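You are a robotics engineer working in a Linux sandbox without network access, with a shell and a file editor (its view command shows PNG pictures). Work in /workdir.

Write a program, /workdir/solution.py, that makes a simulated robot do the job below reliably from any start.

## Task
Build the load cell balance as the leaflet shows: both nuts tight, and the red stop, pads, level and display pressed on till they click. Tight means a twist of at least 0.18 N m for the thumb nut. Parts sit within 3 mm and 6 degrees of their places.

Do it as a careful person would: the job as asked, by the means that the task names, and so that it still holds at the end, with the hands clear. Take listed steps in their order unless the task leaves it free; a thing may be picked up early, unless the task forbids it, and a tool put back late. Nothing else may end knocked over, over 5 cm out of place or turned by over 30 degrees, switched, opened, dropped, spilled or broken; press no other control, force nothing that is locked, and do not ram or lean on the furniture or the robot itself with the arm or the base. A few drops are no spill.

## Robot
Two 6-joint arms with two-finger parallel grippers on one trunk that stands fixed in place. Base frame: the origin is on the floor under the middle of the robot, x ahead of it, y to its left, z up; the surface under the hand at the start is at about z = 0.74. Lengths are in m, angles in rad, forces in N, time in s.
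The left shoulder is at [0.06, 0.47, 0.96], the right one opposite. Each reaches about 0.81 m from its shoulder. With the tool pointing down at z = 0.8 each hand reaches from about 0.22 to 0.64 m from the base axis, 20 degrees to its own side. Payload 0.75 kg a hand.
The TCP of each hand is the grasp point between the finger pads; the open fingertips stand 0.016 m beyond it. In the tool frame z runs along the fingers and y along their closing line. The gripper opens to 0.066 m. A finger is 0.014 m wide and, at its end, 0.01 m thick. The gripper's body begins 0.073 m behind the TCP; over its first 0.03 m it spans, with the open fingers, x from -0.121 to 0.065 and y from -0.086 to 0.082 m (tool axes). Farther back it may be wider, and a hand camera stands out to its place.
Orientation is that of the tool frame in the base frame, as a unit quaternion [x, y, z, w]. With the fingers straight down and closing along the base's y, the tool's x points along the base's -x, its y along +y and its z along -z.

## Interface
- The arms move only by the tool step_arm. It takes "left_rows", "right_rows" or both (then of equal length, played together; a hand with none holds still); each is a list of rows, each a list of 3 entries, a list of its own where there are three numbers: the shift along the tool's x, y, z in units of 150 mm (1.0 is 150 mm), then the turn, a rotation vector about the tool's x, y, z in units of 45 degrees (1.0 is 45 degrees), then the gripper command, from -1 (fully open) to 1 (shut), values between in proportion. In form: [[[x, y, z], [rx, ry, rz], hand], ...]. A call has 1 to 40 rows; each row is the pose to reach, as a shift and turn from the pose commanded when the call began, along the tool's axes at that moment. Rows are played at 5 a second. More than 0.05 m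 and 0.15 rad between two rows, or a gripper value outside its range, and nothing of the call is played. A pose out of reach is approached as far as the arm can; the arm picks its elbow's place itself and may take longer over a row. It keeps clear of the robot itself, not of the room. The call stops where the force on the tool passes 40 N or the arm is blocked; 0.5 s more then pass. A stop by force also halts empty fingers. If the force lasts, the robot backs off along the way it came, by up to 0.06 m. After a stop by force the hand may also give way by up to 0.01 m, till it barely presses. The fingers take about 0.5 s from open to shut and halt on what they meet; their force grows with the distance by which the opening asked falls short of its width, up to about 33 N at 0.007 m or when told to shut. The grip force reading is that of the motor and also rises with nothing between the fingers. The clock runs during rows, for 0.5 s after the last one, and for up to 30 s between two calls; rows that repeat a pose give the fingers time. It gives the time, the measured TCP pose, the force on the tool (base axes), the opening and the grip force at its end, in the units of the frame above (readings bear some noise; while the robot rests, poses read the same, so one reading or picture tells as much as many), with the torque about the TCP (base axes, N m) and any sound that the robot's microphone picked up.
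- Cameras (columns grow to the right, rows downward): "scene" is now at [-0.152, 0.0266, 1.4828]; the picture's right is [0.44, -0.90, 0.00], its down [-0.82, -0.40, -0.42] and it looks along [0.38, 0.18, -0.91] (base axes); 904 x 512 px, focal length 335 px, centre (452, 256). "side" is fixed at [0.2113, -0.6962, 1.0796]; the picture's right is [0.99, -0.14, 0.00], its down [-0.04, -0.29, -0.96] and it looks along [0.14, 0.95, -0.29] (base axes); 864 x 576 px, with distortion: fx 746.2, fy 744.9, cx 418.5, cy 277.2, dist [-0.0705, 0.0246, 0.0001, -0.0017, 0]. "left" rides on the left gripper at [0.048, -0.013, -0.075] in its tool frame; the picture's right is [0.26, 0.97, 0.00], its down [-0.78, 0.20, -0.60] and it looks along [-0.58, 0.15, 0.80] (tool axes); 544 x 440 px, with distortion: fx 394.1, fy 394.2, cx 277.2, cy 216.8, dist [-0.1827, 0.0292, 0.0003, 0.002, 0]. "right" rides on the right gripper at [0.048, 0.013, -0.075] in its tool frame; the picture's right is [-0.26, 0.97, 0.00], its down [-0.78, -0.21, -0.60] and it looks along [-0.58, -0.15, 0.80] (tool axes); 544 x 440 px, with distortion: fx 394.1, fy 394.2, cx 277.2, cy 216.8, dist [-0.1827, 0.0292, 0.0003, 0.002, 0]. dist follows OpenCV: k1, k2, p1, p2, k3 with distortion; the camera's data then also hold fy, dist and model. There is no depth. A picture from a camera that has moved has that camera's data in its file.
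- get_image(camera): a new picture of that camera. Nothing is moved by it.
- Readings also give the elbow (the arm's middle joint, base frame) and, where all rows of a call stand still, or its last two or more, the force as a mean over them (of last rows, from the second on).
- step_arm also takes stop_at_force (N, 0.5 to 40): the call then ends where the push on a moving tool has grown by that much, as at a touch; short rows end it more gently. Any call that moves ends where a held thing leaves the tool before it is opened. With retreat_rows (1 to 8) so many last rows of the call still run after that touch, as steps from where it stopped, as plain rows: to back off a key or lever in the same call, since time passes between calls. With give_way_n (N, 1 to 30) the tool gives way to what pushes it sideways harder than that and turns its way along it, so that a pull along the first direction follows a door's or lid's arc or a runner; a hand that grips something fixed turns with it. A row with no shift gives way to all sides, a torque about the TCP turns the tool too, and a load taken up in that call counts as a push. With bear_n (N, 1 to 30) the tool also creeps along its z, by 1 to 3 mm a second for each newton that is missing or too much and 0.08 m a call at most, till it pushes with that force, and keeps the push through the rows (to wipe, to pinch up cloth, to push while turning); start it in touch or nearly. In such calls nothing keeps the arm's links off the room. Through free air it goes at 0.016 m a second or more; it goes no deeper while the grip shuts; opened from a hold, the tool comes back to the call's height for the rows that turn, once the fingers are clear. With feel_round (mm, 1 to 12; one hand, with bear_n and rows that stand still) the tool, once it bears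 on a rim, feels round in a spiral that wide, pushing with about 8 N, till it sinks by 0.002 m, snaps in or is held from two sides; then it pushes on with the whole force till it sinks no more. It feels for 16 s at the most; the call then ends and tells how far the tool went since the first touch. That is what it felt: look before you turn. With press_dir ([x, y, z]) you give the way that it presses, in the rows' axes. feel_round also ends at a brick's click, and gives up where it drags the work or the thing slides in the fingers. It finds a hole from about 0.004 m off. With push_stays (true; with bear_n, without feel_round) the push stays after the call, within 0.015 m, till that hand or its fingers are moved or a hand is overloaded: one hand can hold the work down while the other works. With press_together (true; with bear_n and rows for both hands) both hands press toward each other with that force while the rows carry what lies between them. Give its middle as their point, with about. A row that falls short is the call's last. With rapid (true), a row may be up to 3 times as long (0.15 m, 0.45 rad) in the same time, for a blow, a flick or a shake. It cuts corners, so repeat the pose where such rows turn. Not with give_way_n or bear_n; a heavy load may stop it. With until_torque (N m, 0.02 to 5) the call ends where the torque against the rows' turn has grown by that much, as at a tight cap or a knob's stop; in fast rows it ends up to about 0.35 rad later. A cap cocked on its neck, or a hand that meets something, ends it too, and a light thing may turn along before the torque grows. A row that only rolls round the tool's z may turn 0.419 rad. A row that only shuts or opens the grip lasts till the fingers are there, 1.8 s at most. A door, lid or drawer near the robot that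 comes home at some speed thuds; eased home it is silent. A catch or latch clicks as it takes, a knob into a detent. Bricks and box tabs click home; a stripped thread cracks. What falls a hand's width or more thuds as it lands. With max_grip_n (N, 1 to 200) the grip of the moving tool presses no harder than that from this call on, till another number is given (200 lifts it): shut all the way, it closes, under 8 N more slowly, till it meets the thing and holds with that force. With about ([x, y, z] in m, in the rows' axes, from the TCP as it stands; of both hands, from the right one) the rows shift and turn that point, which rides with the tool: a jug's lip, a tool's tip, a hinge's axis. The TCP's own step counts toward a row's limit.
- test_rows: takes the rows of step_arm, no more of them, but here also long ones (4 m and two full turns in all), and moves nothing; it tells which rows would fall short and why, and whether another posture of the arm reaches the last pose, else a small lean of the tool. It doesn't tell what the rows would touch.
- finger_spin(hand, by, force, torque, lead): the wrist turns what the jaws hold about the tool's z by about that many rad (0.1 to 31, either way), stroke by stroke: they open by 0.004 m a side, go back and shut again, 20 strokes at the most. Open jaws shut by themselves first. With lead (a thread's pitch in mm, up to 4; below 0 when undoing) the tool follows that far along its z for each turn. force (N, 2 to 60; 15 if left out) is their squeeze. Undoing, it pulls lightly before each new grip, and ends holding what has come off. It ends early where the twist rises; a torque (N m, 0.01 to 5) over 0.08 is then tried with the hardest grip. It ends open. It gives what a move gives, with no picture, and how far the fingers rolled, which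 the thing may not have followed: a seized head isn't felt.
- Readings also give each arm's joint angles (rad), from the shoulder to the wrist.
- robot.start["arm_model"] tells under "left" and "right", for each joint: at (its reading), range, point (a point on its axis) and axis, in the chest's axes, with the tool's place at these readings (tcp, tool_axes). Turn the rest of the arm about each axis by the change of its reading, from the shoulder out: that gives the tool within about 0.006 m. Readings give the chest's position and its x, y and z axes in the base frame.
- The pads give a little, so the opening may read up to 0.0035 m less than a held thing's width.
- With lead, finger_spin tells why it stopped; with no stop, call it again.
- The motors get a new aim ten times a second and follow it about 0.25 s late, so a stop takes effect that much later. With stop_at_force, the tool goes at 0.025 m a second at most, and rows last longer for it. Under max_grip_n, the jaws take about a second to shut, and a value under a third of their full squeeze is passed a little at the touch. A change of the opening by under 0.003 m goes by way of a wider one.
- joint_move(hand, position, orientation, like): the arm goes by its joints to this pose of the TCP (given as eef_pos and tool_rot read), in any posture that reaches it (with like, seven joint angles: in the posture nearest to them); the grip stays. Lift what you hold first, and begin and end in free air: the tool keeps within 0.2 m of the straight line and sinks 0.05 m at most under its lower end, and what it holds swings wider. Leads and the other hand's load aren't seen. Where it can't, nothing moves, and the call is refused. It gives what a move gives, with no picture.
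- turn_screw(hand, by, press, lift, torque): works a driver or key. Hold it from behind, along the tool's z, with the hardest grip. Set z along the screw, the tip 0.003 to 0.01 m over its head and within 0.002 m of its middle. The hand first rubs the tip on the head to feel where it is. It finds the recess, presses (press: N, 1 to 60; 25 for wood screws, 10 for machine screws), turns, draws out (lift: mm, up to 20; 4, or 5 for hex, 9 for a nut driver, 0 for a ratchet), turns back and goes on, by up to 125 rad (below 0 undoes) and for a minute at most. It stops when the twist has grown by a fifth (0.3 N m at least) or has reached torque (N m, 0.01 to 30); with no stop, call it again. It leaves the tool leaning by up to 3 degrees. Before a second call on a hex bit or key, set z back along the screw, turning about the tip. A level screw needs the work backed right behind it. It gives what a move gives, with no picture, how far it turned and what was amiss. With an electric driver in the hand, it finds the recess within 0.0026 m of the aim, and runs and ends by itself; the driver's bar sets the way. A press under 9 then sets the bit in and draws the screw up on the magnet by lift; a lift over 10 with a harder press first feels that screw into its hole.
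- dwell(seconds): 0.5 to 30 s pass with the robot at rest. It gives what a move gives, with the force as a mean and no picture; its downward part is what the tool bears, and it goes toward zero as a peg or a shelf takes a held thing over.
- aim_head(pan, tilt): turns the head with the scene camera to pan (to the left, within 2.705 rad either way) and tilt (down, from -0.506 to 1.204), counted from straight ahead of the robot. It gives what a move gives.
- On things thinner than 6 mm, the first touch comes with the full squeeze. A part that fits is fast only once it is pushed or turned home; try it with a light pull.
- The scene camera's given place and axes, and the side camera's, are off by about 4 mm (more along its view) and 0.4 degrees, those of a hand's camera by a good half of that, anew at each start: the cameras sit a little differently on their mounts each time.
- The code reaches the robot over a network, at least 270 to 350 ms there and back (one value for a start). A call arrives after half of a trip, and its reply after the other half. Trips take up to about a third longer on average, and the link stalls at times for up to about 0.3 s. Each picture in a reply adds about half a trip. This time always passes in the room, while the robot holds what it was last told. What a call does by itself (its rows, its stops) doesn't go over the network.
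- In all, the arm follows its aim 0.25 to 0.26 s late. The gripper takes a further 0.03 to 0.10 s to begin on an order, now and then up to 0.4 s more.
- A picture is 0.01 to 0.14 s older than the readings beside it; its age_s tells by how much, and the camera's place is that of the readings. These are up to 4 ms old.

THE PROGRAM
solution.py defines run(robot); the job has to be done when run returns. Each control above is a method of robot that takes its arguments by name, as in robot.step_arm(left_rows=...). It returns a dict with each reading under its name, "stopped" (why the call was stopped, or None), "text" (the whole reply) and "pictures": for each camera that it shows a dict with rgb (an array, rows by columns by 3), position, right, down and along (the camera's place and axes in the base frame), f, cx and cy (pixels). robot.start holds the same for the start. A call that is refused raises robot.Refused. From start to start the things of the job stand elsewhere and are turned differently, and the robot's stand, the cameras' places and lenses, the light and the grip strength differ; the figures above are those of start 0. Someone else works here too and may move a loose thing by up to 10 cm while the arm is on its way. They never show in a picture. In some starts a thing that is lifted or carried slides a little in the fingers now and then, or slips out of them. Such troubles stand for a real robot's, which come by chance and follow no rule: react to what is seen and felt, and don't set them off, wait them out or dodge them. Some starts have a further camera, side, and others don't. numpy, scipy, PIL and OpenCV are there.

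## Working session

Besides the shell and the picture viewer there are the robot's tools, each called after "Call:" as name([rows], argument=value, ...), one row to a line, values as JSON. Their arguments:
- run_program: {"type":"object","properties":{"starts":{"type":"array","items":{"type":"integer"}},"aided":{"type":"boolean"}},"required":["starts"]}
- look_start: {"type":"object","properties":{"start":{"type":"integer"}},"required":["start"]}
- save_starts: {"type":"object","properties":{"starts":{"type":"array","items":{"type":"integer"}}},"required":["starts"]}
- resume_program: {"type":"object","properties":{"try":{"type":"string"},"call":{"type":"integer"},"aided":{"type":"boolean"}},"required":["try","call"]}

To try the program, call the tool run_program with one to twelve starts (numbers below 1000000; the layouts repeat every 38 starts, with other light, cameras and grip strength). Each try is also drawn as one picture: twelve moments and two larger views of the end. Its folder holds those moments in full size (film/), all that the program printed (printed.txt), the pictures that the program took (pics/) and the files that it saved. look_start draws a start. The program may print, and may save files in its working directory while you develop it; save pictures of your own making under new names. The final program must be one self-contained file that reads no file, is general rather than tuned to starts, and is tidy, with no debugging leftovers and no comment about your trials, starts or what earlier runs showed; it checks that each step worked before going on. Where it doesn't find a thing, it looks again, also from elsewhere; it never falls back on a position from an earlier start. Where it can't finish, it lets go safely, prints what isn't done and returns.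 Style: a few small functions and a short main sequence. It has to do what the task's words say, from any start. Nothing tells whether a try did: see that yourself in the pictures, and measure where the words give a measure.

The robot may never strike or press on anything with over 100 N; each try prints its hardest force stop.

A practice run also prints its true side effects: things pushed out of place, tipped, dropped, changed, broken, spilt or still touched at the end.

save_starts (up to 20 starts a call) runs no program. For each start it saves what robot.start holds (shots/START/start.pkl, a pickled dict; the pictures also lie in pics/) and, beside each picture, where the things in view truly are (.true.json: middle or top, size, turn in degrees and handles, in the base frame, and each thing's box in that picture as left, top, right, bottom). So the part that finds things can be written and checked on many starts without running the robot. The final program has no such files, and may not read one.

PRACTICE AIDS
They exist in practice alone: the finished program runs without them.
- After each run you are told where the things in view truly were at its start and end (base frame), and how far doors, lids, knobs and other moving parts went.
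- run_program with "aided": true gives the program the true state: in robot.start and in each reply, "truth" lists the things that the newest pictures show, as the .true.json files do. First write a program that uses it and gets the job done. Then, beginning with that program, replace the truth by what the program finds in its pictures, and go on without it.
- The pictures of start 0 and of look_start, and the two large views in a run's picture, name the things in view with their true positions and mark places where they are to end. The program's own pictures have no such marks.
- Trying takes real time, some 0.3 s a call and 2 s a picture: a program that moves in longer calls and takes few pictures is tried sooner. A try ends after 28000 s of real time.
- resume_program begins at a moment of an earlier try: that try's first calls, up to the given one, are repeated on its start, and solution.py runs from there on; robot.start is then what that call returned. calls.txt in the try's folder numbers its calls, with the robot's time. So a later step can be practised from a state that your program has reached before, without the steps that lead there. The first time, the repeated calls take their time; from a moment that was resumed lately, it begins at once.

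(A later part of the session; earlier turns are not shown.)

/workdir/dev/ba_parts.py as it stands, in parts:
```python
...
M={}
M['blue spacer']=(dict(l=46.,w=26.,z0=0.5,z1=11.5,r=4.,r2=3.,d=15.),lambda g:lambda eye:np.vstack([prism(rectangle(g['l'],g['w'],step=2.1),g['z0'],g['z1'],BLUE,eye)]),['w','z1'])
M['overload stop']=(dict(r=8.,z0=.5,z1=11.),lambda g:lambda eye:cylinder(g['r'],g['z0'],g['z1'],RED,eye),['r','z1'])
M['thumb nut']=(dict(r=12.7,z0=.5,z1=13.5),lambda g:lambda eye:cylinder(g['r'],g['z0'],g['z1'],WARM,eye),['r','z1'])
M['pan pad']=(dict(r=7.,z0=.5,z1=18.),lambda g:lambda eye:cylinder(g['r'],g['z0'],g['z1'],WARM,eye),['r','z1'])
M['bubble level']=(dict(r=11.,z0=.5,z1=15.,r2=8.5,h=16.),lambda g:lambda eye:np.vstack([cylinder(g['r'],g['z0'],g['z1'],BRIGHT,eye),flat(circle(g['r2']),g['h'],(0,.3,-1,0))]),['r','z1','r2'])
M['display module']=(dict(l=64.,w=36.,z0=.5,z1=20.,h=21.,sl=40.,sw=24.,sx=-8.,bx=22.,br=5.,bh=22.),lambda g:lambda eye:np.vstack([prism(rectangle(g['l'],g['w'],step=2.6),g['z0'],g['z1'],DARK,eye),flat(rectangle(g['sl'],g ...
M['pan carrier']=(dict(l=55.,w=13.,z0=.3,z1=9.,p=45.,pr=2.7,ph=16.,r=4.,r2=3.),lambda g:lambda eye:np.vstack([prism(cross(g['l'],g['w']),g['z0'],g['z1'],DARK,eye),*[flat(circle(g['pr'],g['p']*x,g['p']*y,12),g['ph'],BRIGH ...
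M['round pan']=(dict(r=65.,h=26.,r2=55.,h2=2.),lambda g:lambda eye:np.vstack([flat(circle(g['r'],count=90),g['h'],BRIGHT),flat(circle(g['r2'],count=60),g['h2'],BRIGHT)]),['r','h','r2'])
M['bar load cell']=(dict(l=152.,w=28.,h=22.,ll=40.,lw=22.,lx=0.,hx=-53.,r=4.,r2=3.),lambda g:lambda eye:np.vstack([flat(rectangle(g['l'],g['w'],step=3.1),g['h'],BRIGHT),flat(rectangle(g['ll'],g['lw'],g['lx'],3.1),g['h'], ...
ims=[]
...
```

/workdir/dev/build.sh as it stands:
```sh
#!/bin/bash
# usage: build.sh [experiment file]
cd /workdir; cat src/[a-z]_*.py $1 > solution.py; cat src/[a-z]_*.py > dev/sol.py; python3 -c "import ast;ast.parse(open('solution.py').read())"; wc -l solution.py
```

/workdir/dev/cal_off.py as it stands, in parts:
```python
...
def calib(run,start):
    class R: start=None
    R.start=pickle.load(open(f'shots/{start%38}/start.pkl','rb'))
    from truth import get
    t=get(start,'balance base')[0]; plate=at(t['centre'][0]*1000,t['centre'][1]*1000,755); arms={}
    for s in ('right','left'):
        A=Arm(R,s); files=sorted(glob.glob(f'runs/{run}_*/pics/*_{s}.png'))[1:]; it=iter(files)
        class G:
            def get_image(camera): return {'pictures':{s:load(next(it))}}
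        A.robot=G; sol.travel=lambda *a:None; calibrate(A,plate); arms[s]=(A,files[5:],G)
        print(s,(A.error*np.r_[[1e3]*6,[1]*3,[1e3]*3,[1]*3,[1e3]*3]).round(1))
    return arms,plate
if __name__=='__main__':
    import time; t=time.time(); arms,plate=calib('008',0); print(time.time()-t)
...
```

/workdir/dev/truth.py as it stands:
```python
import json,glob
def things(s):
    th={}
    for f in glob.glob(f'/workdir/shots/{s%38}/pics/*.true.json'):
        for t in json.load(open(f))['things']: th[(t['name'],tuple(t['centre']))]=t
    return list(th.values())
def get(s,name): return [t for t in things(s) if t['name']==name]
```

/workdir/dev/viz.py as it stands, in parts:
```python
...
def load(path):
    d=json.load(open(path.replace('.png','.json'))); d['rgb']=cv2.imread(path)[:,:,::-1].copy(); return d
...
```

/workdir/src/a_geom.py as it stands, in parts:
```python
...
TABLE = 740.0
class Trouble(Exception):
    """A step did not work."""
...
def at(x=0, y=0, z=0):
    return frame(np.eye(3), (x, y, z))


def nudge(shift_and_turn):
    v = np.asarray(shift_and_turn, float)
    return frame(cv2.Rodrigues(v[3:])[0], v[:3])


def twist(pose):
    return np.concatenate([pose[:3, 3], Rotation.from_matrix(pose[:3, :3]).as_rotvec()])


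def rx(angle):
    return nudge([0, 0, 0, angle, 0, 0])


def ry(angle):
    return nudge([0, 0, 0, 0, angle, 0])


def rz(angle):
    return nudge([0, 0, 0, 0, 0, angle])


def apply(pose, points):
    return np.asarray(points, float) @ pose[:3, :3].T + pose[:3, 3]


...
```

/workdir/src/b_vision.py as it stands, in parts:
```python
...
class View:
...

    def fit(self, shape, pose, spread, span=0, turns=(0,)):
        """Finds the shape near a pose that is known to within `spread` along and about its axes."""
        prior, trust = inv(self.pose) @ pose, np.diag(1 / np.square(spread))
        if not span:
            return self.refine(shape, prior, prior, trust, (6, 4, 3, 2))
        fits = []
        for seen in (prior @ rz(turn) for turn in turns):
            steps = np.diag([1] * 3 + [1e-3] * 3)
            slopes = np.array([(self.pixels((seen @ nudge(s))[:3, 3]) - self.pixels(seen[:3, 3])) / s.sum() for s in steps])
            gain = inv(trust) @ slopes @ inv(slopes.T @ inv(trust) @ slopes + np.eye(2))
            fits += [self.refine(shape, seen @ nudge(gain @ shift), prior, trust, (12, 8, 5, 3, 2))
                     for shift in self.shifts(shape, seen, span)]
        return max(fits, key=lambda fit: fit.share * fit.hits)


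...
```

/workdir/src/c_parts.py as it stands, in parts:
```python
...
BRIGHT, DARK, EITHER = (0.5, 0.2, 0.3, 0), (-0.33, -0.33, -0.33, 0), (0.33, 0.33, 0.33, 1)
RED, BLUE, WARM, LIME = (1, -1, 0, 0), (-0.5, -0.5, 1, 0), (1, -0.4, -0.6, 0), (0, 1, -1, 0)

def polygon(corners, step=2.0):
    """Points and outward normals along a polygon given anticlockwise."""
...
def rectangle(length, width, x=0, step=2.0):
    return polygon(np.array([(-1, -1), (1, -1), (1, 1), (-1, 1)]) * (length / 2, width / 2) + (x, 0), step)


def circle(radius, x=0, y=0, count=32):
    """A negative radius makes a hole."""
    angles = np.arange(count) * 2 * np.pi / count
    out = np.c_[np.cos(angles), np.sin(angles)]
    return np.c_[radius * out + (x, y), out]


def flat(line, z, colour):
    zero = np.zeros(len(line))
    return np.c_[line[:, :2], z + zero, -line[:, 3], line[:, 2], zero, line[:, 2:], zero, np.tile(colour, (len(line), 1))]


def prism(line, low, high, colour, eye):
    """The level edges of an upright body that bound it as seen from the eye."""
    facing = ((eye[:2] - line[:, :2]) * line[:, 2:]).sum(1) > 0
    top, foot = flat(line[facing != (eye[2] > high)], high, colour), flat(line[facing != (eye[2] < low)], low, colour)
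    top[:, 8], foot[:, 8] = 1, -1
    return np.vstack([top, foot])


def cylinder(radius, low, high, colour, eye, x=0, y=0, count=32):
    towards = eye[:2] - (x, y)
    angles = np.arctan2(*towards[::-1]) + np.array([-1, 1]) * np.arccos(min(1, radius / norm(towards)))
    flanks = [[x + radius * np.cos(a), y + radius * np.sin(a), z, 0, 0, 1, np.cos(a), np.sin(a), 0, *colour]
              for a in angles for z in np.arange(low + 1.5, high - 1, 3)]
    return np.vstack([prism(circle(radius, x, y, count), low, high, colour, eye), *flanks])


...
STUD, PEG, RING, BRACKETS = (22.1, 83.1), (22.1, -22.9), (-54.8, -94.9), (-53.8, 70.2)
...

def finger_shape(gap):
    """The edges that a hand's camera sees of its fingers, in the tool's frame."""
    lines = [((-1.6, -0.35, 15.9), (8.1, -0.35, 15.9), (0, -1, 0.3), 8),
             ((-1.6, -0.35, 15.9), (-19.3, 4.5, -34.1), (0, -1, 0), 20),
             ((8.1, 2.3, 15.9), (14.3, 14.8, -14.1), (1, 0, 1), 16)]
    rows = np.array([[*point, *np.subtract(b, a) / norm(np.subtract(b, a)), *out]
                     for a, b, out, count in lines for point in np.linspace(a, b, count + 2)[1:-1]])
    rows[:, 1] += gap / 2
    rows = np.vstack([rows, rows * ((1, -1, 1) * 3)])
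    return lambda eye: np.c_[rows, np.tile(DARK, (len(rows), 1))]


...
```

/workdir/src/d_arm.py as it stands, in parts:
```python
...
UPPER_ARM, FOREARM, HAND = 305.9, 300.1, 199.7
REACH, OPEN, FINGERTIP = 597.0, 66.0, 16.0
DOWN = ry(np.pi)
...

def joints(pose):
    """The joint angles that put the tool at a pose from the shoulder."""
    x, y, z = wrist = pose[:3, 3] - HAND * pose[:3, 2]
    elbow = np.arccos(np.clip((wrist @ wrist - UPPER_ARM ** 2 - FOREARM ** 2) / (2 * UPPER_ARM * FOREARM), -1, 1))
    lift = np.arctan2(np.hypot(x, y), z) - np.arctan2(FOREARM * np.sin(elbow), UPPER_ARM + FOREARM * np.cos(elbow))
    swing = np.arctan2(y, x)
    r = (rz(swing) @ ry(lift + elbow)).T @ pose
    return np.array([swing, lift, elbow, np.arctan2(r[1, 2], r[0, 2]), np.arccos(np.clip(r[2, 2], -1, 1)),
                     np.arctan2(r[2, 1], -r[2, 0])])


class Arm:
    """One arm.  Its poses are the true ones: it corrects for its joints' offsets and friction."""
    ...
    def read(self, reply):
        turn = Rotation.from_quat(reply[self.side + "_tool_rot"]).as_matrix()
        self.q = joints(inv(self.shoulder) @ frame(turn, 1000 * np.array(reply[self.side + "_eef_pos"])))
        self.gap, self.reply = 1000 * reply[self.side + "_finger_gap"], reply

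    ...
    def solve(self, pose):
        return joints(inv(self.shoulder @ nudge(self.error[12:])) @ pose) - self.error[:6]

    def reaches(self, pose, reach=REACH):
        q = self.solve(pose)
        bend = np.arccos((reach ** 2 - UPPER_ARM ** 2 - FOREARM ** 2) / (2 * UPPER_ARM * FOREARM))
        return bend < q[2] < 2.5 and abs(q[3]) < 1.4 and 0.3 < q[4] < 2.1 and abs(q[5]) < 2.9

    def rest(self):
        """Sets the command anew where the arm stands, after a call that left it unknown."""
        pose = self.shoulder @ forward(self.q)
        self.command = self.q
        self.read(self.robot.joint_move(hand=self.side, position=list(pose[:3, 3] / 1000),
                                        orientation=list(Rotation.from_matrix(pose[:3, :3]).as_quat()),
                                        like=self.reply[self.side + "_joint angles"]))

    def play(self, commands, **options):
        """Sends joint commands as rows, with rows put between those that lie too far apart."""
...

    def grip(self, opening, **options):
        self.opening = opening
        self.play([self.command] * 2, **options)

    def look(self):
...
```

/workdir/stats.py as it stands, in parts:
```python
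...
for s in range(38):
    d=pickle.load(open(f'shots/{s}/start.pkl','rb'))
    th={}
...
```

View /tmp/a.png

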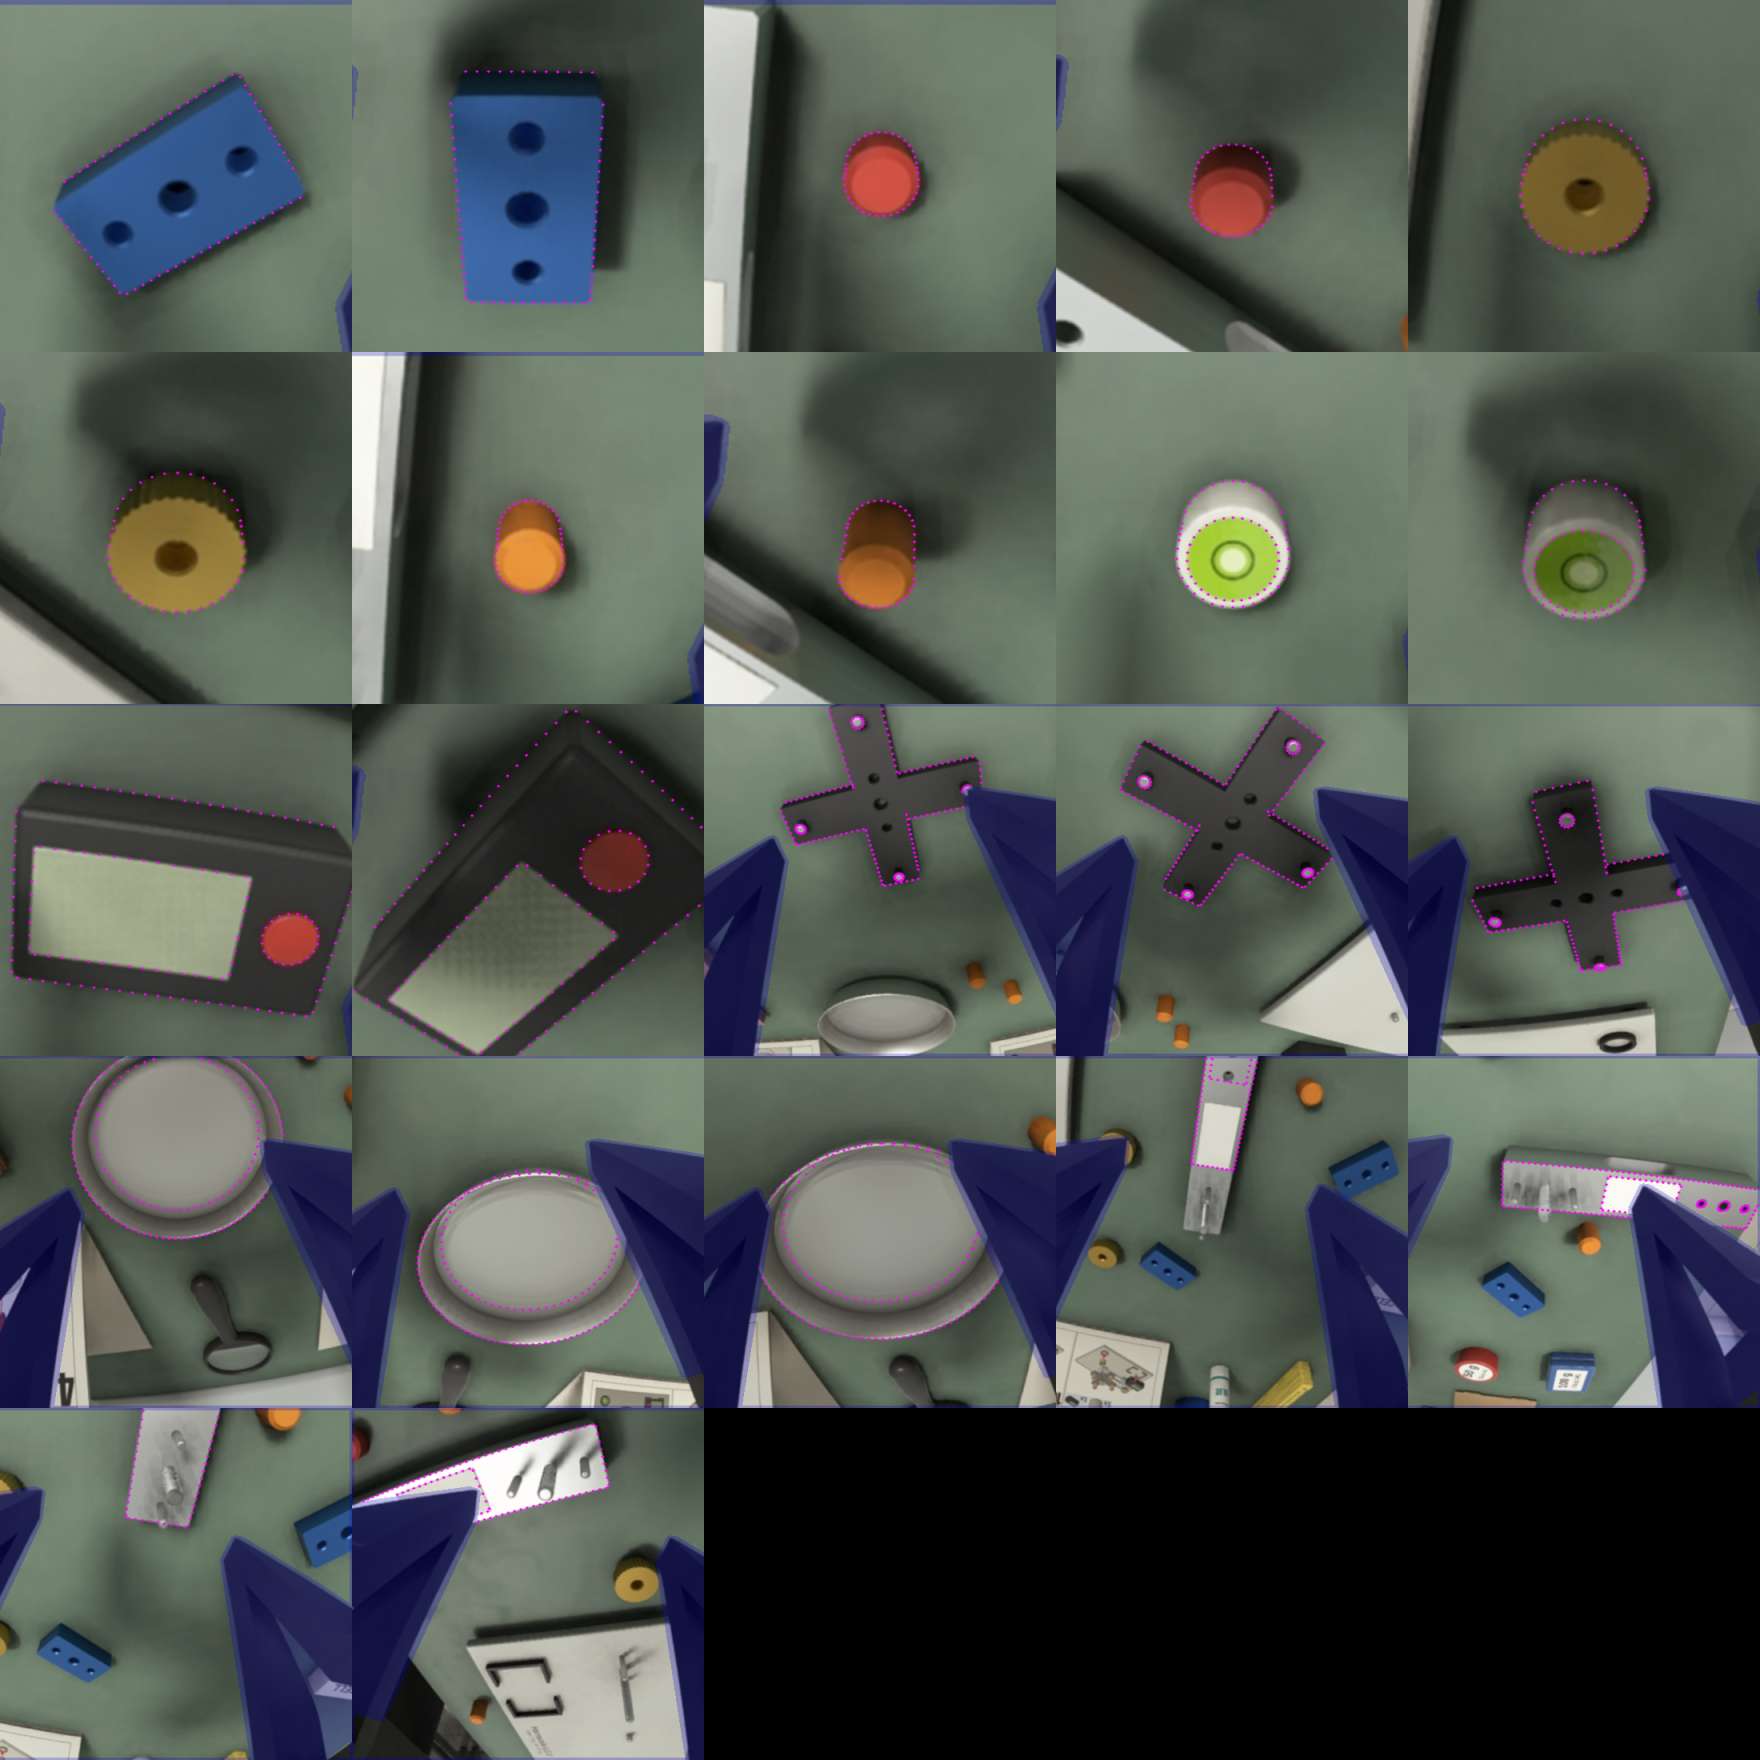

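```bash
cd /workdir; python3 - <<'E'
p='src/c_parts.py'; s=open(p).read()
s+='''
def block(length, width, height, x=0, y=0):
    return np.array(list(itertools.product((x - length / 2, x + length / 2), (y - width / 2, y + width / 2), (0, height))))


def drum(radius, height, x=0, y=0):
    return np.array([(*point, z) for point in circle(radius * 1.04, x, y, 12)[:, :2] for z in (0, height)])


def holes(x, z, radii, colour):
    """The stud's hole at x and the pins' holes beside it."""
    return np.vstack([flat(circle(radii[abs(k)], x + 15 * k, 0, 14), z, colour) for k in (-1, 0, 1)])


def grip(width, x=0, z=9, yaw=0):
    """Where the fingers pinch a part, and how wide it is there."""
    return rz(yaw) @ at(x, 0, z), width


@dataclass(eq=False)
class Kind:
    """A kind of part.  Its frame lies in the middle of its foot, with x along it."""
    name: str
    bodies: list        # convex bodies that hold it
    shape: object       # eye -> edge points
    grips: list
    turns: int = 24     # how many ways round it fits
    guises: int = 1     # how many more ways round it looks alike from afar

    @property
    def corners(self):
        return np.vstack(self.bodies)


QUARTERS = [rz(k * np.pi / 2) for k in range(4)]
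CROSS = polygon([apply(turn, (x, y, 0))[:2] for turn in QUARTERS for x, y in ((55, -12), (55, 12), (12, 12))], 3)
CARRIER_PEGS = [turn @ at(46, 0, 9) for turn in QUARTERS]
SPACER_TOP = np.vstack([flat(rectangle(46, 26), 11.8, BLUE), holes(0, 11.6, (3.9, 2.9), (0, 0, -1, 0))])
NUT_TOP = np.vstack([flat(circle(12.7, count=48), 14, WARM), flat(circle(3.6, count=16), 13.6, (-1, 0.4, 0.6, 0))])
CELL_TOP = np.vstack([flat(rectangle(152, 28, step=3), 23.7, EITHER), flat(rectangle(42, 21.5, step=3), 24, EITHER),
                      holes(-53, 23.8, (3.5, 2.5), DARK)])
CARRIER_TOP = np.vstack([holes(0, 8.7, (3.7, 2.7), DARK),
                         *[flat(circle(2.7, *peg[:2, 3], 12), 15.4, BRIGHT) for peg in CARRIER_PEGS]])
DISPLAY_TOP = np.vstack([flat(rectangle(40, 22, -8), 21.4, BRIGHT), flat(circle(5.5, 22, 0, 20), 22, RED)])
PAN_RIM = flat(circle(66, count=120), 26, BRIGHT)

STOP = Kind("red stop", [drum(8, 12)], lambda eye: cylinder(8, 0.5, 10.5, RED, eye), [grip(16)])
SPACER = Kind("spacer", [block(46, 26, 12)], lambda eye: SPACER_TOP, [grip(26)], 2)
CELL = Kind("load cell", [block(152, 28, 24), block(34, 6, 43, 53), drum(3, 51, 53)], lambda eye: CELL_TOP,
            [grip(28, x, 12, yaw) for x in (-10, 10) for yaw in (0, np.pi)], 1, 2)
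NUT = Kind("thumb nut", [drum(13, 14)], lambda eye: NUT_TOP, [grip(26)])
CARRIER = Kind("carrier", [block(110, 24, 9), block(24, 110, 9), *[drum(3, 16, *peg[:2, 3]) for peg in CARRIER_PEGS]],
               lambda eye: np.vstack([prism(CROSS, 0.3, 8.7, DARK, eye), CARRIER_TOP]),
               [grip(24, -25, 8, yaw) for yaw in (0, np.pi / 2)], 2, 2)
PAD = Kind("pad", [drum(7, 19)], lambda eye: cylinder(7, 0.5, 18, WARM, eye), [grip(14, z=11)])
LEVEL = Kind("level", [drum(11, 16)], lambda eye: np.vstack([cylinder(11, 0.5, 15, EITHER, eye), flat(circle(9), 16, LIME)]),
             [grip(22, z=13)])
DISPLAY = Kind("display", [block(64, 36, 22)], lambda eye: np.vstack([prism(rectangle(64, 36), 0.5, 20, DARK, eye), DISPLAY_TOP]),
               [grip(36, 0, 13, yaw) for yaw in (0, np.pi)], 1, 2)
PAN = Kind("pan", [drum(66, 26)], lambda eye: PAN_RIM,
           [(at(0, side * 62, 18) @ rx(-side * 0.38), 2) for side in (1, -1)])
PLATE_BODIES = [block(170, 250, 0), drum(3, 41, *STUD), block(4, 34, 19, *STUD), drum(3, 6, *PEG),
                drum(14.5, 5, *RING), block(43, 71, 4, *BRACKETS)]


@dataclass(eq=False)
class Thing:
    kind: Kind
    pose: np.ndarray

    @property
    def bodies(self):
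        return [apply(self.pose, body) for body in self.kind.bodies]


def hand_points(gap):
    """Points on the side of a gripper that faces its work."""
    fingers = [(x * (7.5 + 20 * back), side * (gap / 2 + y * (10 + 16 * back)), FINGERTIP - 61 * back)
               for back in np.linspace(0, 1, 6) for x in (-1, 0, 1) for y in (0, 0.5, 1) for side in (1, -1)]
    slabs = [(-30, 30, 87, -70), (40, 67, 25, -66), (-122, -40, 27, -85)]
    return np.array(fingers + [(x, y, z) for x0, x1, wide, z in slabs for x in np.linspace(x0, x1, 7)
                               for y in np.linspace(-wide, wide, wide // 7 + 1)])

'''
s=s.replace('LIME = (1, -1, 0, 0), (-0.5, -0.5, 1, 0), (1, -0.4, -0.6, 0), (0, 1, -1, 0)','LIME = (1, -1, 0, 0), (-0.5, -0.5, 1, 0), (1, -0.4, -0.6, 0), (0, 0.8, -1, 0)')
s=s.replace('def finger_shape(gap):','FINGERTIP = 16.0\n\n\ndef finger_shape(gap):')
open(p,'w').write(s)
p='src/d_arm.py'; s=open(p).read()
s=s.replace('REACH, OPEN, FINGERTIP = 597.0, 66.0, 16.0','OPEN = 66.0\nSTRAIGHTEST = 0.24   # the least bend of the elbow')
s=s.replace('''    elbow = np.arccos(np.clip((wrist @ wrist - UPPER_ARM ** 2 - FOREARM ** 2) / (2 * UPPER_ARM * FOREARM), -1, 1))
''','''    elbow = np.arccos(np.clip((wrist @ wrist - UPPER_ARM ** 2 - FOREARM ** 2) / (2 * UPPER_ARM * FOREARM), -1, np.cos(least)))
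''').replace('def joints(pose):\n    """The joint angles that put the tool at a pose from the shoulder."""','def joints(pose, least=0.0):\n    """The joint angles that put the tool at a pose from the shoulder, or as near as the elbow allows."""')
s=s.replace("@ pose) - self.error[:6]","@ pose, STRAIGHTEST) - self.error[:6]")
a=s.index('    def reaches'); b=s.index('    def rest')
s=s[:a]+'''    def strain(self, pose):
        """How awkward a pose is for the arm; infinite where it is out of reach."""
        q = self.solve(pose) + self.error[:6]
        if not (STRAIGHTEST + 0.02 < q[2] < 2.5 and abs(q[3]) < 1.3 and 0.3 < q[4] < 2.05 and abs(q[5]) < 2.85):
            return np.inf
        return 2 * max(0, 0.55 - q[2]) + 0.05 * q[5] ** 2

'''+s[b:]
s=s.replace('''    def grip(self, opening, **options):
        self.opening = opening
        self.play([self.command] * 2, **options)
''','''    def relax(self):
        """Stops pushing on whatever the tool touches."""
        self.play(np.linspace(self.command, self.q + self.lag.mean(0), 3)[1:])

    def grip(self, opening, **options):
        self.opening = min(opening, OPEN)
        self.play([self.command] * 2, **options)
''')
open(p,'w').write(s)
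p='src/b_vision.py'; s=open(p).read()
s=s.replace('''    def fit(self, shape, pose, spread, span=0, turns=(0,)):
        """Finds the shape near a pose that is known to within `spread` along and about its axes."""
        prior, trust = inv(self.pose) @ pose, np.diag(1 / np.square(spread))
''','''    def fit(self, shape, pose, spread, span=0, turns=(0,), axes=None):
        """Finds the shape near a pose, known to within `spread` along and about its own or other axes."""
        link = np.eye(4) if axes is None else inv(axes) @ pose
        change = np.array([twist(link @ nudge(step) @ inv(link)) * 1e4 for step in np.eye(6) / 1e4]) / spread
        prior, trust = inv(self.pose) @ pose, change @ change.T
''')
open(p,'w').write(s)
E
cat > src/f_plan.py <<'E'

# ---------------------------------------------------------------- planning

CELL_SIZE, MAP_CORNER, MAP_SHAPE = 3.0, np.array([90, -700]), (480, 280)
PINCH = np.array([1.5, 0, 10])   # the point between the pads that is set on a grip
LEANS = np.radians([0, 5, 10, 15, 20, 25, 30, 35, 40, -8, -16])


def cells(points):
    """Column and row on the map of the bench."""
    return np.clip(np.round((np.asarray(points)[..., :2] - MAP_CORNER) / CELL_SIZE).astype(np.int32), 0,
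                   np.array(MAP_SHAPE[::-1]) - 1)


def widen(image, mm):
    return cv2.dilate(image, cv2.getStructuringElement(cv2.MORPH_ELLIPSE, (2 * round(mm / CELL_SIZE) + 1,) * 2))


def overlap(heights, points):
    """How deep the points reach into what stands on the bench."""
    column, row = cells(points).T
    return (heights[row, column] - points[:, 2]).max()


@dataclass
class Grasp:
    arm: Arm
    hold: np.ndarray   # the tool's pose in the part's frame
    width: float
    lean: float


def grasps(arms, kind):
    for arm, (place, width), lean in itertools.product(arms, kind.grips, LEANS):
        rise = 7.5 * abs(np.sin(lean)) + 6 * (np.cos(lean) - 1)
        pinch = PINCH * (kind is not NUT, 1, 1)
        yield Grasp(arm, place @ at(z=rise) @ ry(-lean) @ DOWN @ at(*-pinch), width, lean)


class Room:
    """The room that the bench leaves a hand, apart from one thing that it is to handle."""

    def __init__(self, bench, thing=None):
        self.known = np.full(MAP_SHAPE, TABLE, np.float32)
        bodies = [apply(bench.plate, body) for body in PLATE_BODIES]
        bodies += [body for other in [*bench.loose, *bench.built.values()] if other is not thing for body in other.bodies]
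        for body in sorted(bodies, key=lambda body: body[:, 2].max()):
            cv2.fillConvexPoly(self.known, cv2.convexHull(cells(body)), body[:, 2].max())
        self.close, self.clutter = widen(self.known, 4), widen(bench.clutter, 6)
        self.wide = np.maximum(widen(self.known, 12), self.clutter)

    def best(self, grasp, kind, pose, rise):
        """The cost and the tool's pose of the best way round to hold a part that is at a pose."""
        points, best = hand_points(grasp.width + 14), (np.inf, None)
        margins = np.where(points[:, 2:] < -20, (0, 0, 6), 0)
        for turn in range(kind.turns):
            tool = pose @ rz(2 * np.pi * turn / kind.turns) @ grasp.hold
            cost = grasp.arm.strain(tool)
            if cost < best[0]:
                hand = apply(tool, points) - margins
                cost += grasp.arm.strain(at(z=rise) @ tool) + np.clip(overlap(self.wide, hand) / 15, 0, 3)
                if cost < best[0] and overlap(self.close, hand) < 0:
                    best = cost, tool
        return best

    def free_spots(self, kind, near):
        """Places on the bench, well apart and nearest first, where a part can be set down."""
        radius = norm(kind.corners[:, :2], axis=1).max()
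        taken = widen(np.maximum(self.known, self.clutter), radius + 18) > TABLE + 1
        points = np.argwhere(~taken)[:, ::-1] * CELL_SIZE + MAP_CORNER
        spots = []
        while len(points) and len(spots) < 8:
            spots.append(points[norm(points - near, axis=1).argmin()])
            points = points[norm(points - spots[-1], axis=1) > 60]
        return [at(*spot, TABLE) for spot in spots]


def plan(bench, thing, seat, depth):
    """The grasp, the tool's pose to take the part, and where it goes: its seat or a nearer place."""
    room, kind = Room(bench, thing), thing.kind
    options = list(grasps(bench.arms, kind))
    leans = np.array([grasp.lean for grasp in options]) / np.radians(20)

    def costs(pose, rise=20):
        return np.array([room.best(grasp, kind, pose, rise)[0] for grasp in options])
    take = costs(thing.pose) + 0.3 * leans ** 2
    put = costs(seat, depth + 12) + (40 if kind is NUT else 2) * leans ** 2
    best = (take + put).min(), (take + put).argmin(), seat
    if best[0] > put.min() + 2.5:
        spots = room.free_spots(kind, bench.plate[:2, 3])
        if kind.corners.max() < 40:
            spots.insert(0, bench.plate @ at(-58, -28))
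        for spot in spots:
            for pose in [spot @ rz(turn * np.pi / 12) for turn in range(0, 24 // kind.turns, 2)]:
                stay = costs(pose)
                total = (take + stay).min() + (stay + put).min() + 2.5
                best = min(best, (total, (take + stay).argmin(), pose), key=lambda option: option[0])
    if best[0] == np.inf:
        raise Trouble("neither hand can reach the %s" % kind.name)
    return options[best[1]], best[2], best[0]

E
cat > src/h_job.py <<'E'

# ---------------------------------------------------------------- the job

@dataclass
class Step:
    name: str
    kind: Kind
    host: str           # the part that it goes on
    place: np.ndarray   # its pose on that part
    depth: float        # how far above its seat it first touches
    clicks: bool = False


ACROSS = rz(-np.pi / 2)
STEPS = [Step("red stop", STOP, "base", at(*PEG), 6, True),
         Step("first spacer", SPACER, "base", at(*STUD) @ ACROSS, 41),
         Step("load cell", CELL, "base", at(*STUD, 12) @ ACROSS @ at(53), 29),
         Step("first nut", NUT, "base", at(*STUD, 36), 5),
         Step("second spacer", SPACER, "load cell", at(53, 0, 24), 27),
         Step("carrier", CARRIER, "load cell", at(53, 0, 36), 15),
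         Step("second nut", NUT, "carrier", at(z=9), 6),
         *[Step("pad %d" % (k + 1), PAD, "carrier", peg, 7, True) for k, peg in enumerate(CARRIER_PEGS)],
         Step("level", LEVEL, "base", at(*RING), 5, True),
         Step("display", DISPLAY, "base", at(*BRACKETS) @ ACROSS, 4, True),
         Step("pan", PAN, "carrier", at(z=28), 3)]

E
dev/build.sh
cat > dev/plan_off.py <<'E'
from viz import *
from truth import things
import time, types
NAMES={'blue spacer':SPACER,'bar load cell':CELL,'pan carrier':CARRIER,'round pan':PAN,'overload stop':STOP,'thumb nut':NUT,'bubble level':LEVEL,'display module':DISPLAY,'pan pad':PAD}
def tpose(t): return at(t['centre'][0]*1000,t['centre'][1]*1000,TABLE)@rz(np.radians(t['yaw']))
def fake(s):
    class R: start=None
    R.start=pickle.load(open(f'shots/{s}/start.pkl','rb')); T=things(s)
    b=types.SimpleNamespace(arms=[Arm(R,'left'),Arm(R,'right')],loose=[Thing(NAMES[t['name']],tpose(t)) for t in T if t['name'] in NAMES],built={},clutter=np.full(MAP_SHAPE,TABLE,np.float32))
    B=[t for t in T if 'balance base' in t['name']]
    if not B: return None
    b.plate=at(*tpose(B[0])[:2,3],755); b.clutter[:,:int((230-90)/3)]+=2; b.clutter[:,int((b.plate[0,3]+230-90)/3):]+=2
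    return b
if __name__=='__main__':
  for s in map(int,sys.argv[1:]):
    b=fake(s); t0=time.time()
    if b is None: continue
    out=[]
    for st in STEPS:
        seat=(b.plate if st.host=='base' else b.built[st.host].pose)@st.place
        c=[t for t in b.loose if t.kind is st.kind]
        if not c: b.built[st.name]=Thing(st.kind,seat); out.append(st.name+':-'); continue
        th=c[0]; o=st.name+':'
        for k in range(3):
            try: g,to,cost=plan(b,th,seat,st.depth)
            except Trouble as e: o+='FAIL'; break
            o+='%s%d'%(g.arm.side[0].upper(),round(np.degrees(g.lean)))
            if to is seat: break
            o+='>(%d,%d)'%tuple((to-b.plate)[:2,3]); th.pose=to
        b.loose.remove(th); th.pose=seat; b.built[st.name]=th; out.append(o)
    print(s,b.plate[:2,3],'%.0fs'%(time.time()-t0),' '.join(out).replace('first ','').replace('second ',''),flush=True)
E
(dev/py dev/plan_off.py 0 1 3 4 5 6 7 8 9 10 > /tmp/p1.txt 2>&1 &  dev/py dev/plan_off.py 11 14 15 16 17 19 20 21 22 23 > /tmp/p2.txt 2>&1; wait); cat /tmp/p1.txt /tmp/p2.txt
```

```text
682 solution.py
0 [365. 130.] 19s red stop:L0 spacer:L0 load cell:L0 nut:L0 spacer:L0 carrier:L10 nut:L0 pad 1:L0 pad 2:L0 pad 3:R0>(-62,-152)L0 pad 4:R15 level:L0 display:L20>(142,64)L0 pan:R0
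1 [415.  30.] 14s red stop:L5 spacer:L0 load cell:L0 nut:L0 spacer:L5 carrier:R5 nut:L5 pad 1:L15 pad 2:R15 pad 3:L0 pad 4:L15 level:L10 display:FAIL pan:R0
3 [415. -20.] 29s red stop:L15 spacer:L0 load cell:L5 nut:L0 spacer:L15 carrier:R0 nut:L10>(-121,-65)R0 pad 1:L15>(-112,-62)R0 pad 2:L20 pad 3:L5 pad 4:R0 level:L20 display:FAIL pan:R0
4 [415. -20.] 29s red stop:L15 spacer:L0 load cell:L5 nut:L0 spacer:L15 carrier:R0 nut:L0>(-121,64)R0 pad 1:L20>(-112,-62)R0 pad 2:R15 pad 3:R10 pad 4:L10 level:L0>(-118,64)R0 display:FAIL pan:R0
5 [415.  30.] 28s red stop:L5 spacer:L0 load cell:L0 nut:L25>(-58,-28)L0 spacer:L5 carrier:R5 nut:L5 pad 1:L15 pad 2:R40>(-112,62)L15 pad 3:R15 pad 4:L10 level:L40>(-118,-64)R0 display:FAIL pan:R0
6 [415. -20.] 35s red stop:L15 spacer:L0 load cell:L5 nut:L30>(-121,1)L0 spacer:L15 carrier:R0 nut:L15>(-121,-62)R0 pad 1:R0 pad 2:L20 pad 3:L5 pad 4:L25>(-112,-62)R0 level:L0>(-118,64)R0 display:R30>(143,-125)R5 pan:R0
7 [415.  80.] 21s red stop:L0 spacer:L0 load cell:L0 nut:L0 spacer:L0 carrier:R15 nut:L25>(62,162)L0 pad 1:L5 pad 2:L5 pad 3:L0 pad 4:L0 level:L5 display:FAIL pan:R0
8 [365.  80.] 14s red stop:L0 spacer:L0 load cell:L0 nut:L0 spacer:L0 carrier:R5 nut:L30>(1,162)L0 pad 1:L10 pad 2:L-16 pad 3:L30>(-62,-153)L5 pad 4:L0 level:L0 display:L0 pan:R0
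9 [415.  80.] 13s red stop:L10 spacer:L0 load cell:L0 nut:L0 spacer:L0 carrier:R15 nut:L0 pad 1:L5 pad 2:L5 pad 3:L0 pad 4:L0 level:L0 display:R40>(-58,-28)L-16 pan:R0
10 [365. -70.] 19s red stop:L30>(-58,-28)R0 spacer:L0 load cell:L5 nut:L0 spacer:L15>(-58,-28)R0 carrier:R0 nut:L25>(-58,-28)R0 pad 1:L0>(-62,153)R5 pad 2:L0>(-62,153)R5 pad 3:L10 pad 4:R5 level:L0>(-62,159)R10 display:R5 pan:R0
11 [415.  80.] 18s red stop:L0 spacer:L15 load cell:L0 nut:L20>(-58,-28)L0 spacer:L0 carrier:R15 nut:L0 pad 1:L5 pad 2:L5 pad 3:L0 pad 4:L5 level:L10 display:R30>(-58,-28)L-16 pan:R0
14 [365.  30.] 12s red stop:L0 spacer:L0 load cell:L0 nut:L20>(-58,-28)L0 spacer:L0 carrier:R0 nut:L0 pad 1:L20 pad 2:R35>(1,-151)R10 pad 3:L0 pad 4:L0 level:L5 display:R10 pan:R0
15 [415. -20.] 29s red stop:L15 spacer:L0 load cell:L5 nut:L0 spacer:L30>(-133,-65)R0 carrier:R0 nut:L0>(-121,88)R0 pad 1:R0 pad 2:L20 pad 3:L5 pad 4:L10 level:L0>(-118,64)R0 display:R15>(-1,-182)R-8 pan:R0
16 [415. -20.] 39s red stop:L15 spacer:L0 load cell:L5 nut:L0 spacer:L15 carrier:R0 nut:L0>(-121,64)R0 pad 1:L0>(-112,64)R0 pad 2:L0>(-112,64)R5 pad 3:R35>(-112,64)L5 pad 4:L10 level:L0>(-118,64)R0 display:FAIL pan:R0
17 [415.  80.] 16s red stop:L5 spacer:L0 load cell:L0 nut:L0 spacer:L5 carrier:R15 nut:L0 pad 1:L10 pad 2:L5 pad 3:L0 pad 4:L0 level:L0 display:R-16>(-58,-28)L15 pan:R0
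19 [365. 130.] 7s red stop:L0 spacer:L0 load cell:L0 nut:L0 spacer:L0 carrier:L10 nut:L0 pad 1:L0 pad 2:L15 pad 3:L0 pad 4:L0 level:L0 display:L0 pan:R0
20 [415.  80.] 17s red stop:L0 spacer:L0 load cell:L0 nut:L0 spacer:L10 carrier:R15 nut:L0 pad 1:L5 pad 2:L5 pad 3:L5 pad 4:L0 level:L0 display:FAIL pan:R0
21 [465. -20.] 34s red stop:L35>(-58,-28)R5 spacer:L5 load cell:L15 nut:L0 spacer:L5>(-159,55)R10 carrier:R5 nut:L0>(-144,58)R5 pad 1:L0>(-111,1)R0 pad 2:R15 pad 3:L15 pad 4:R0 level:L5>(-117,1)R0 display:R30>(-141,64)L0 pan:R0
22 [465.  30.] 21s red stop:L20 spacer:L0 load cell:L5 nut:L0 spacer:L15 carrier:R15 nut:L10 pad 1:L0>(-111,-1)R10 pad 2:L20 pad 3:L10 pad 4:FAIL level:L20 display:FAIL pan:R0
23 [415.  80.] 15s red stop:L0 spacer:L0 load cell:L0 nut:L0 spacer:L10 carrier:R15 nut:L0 pad 1:L5 pad 2:L5 pad 3:L0 pad 4:L5 level:L0 display:L30>(143,126)L0 pan:R0
```

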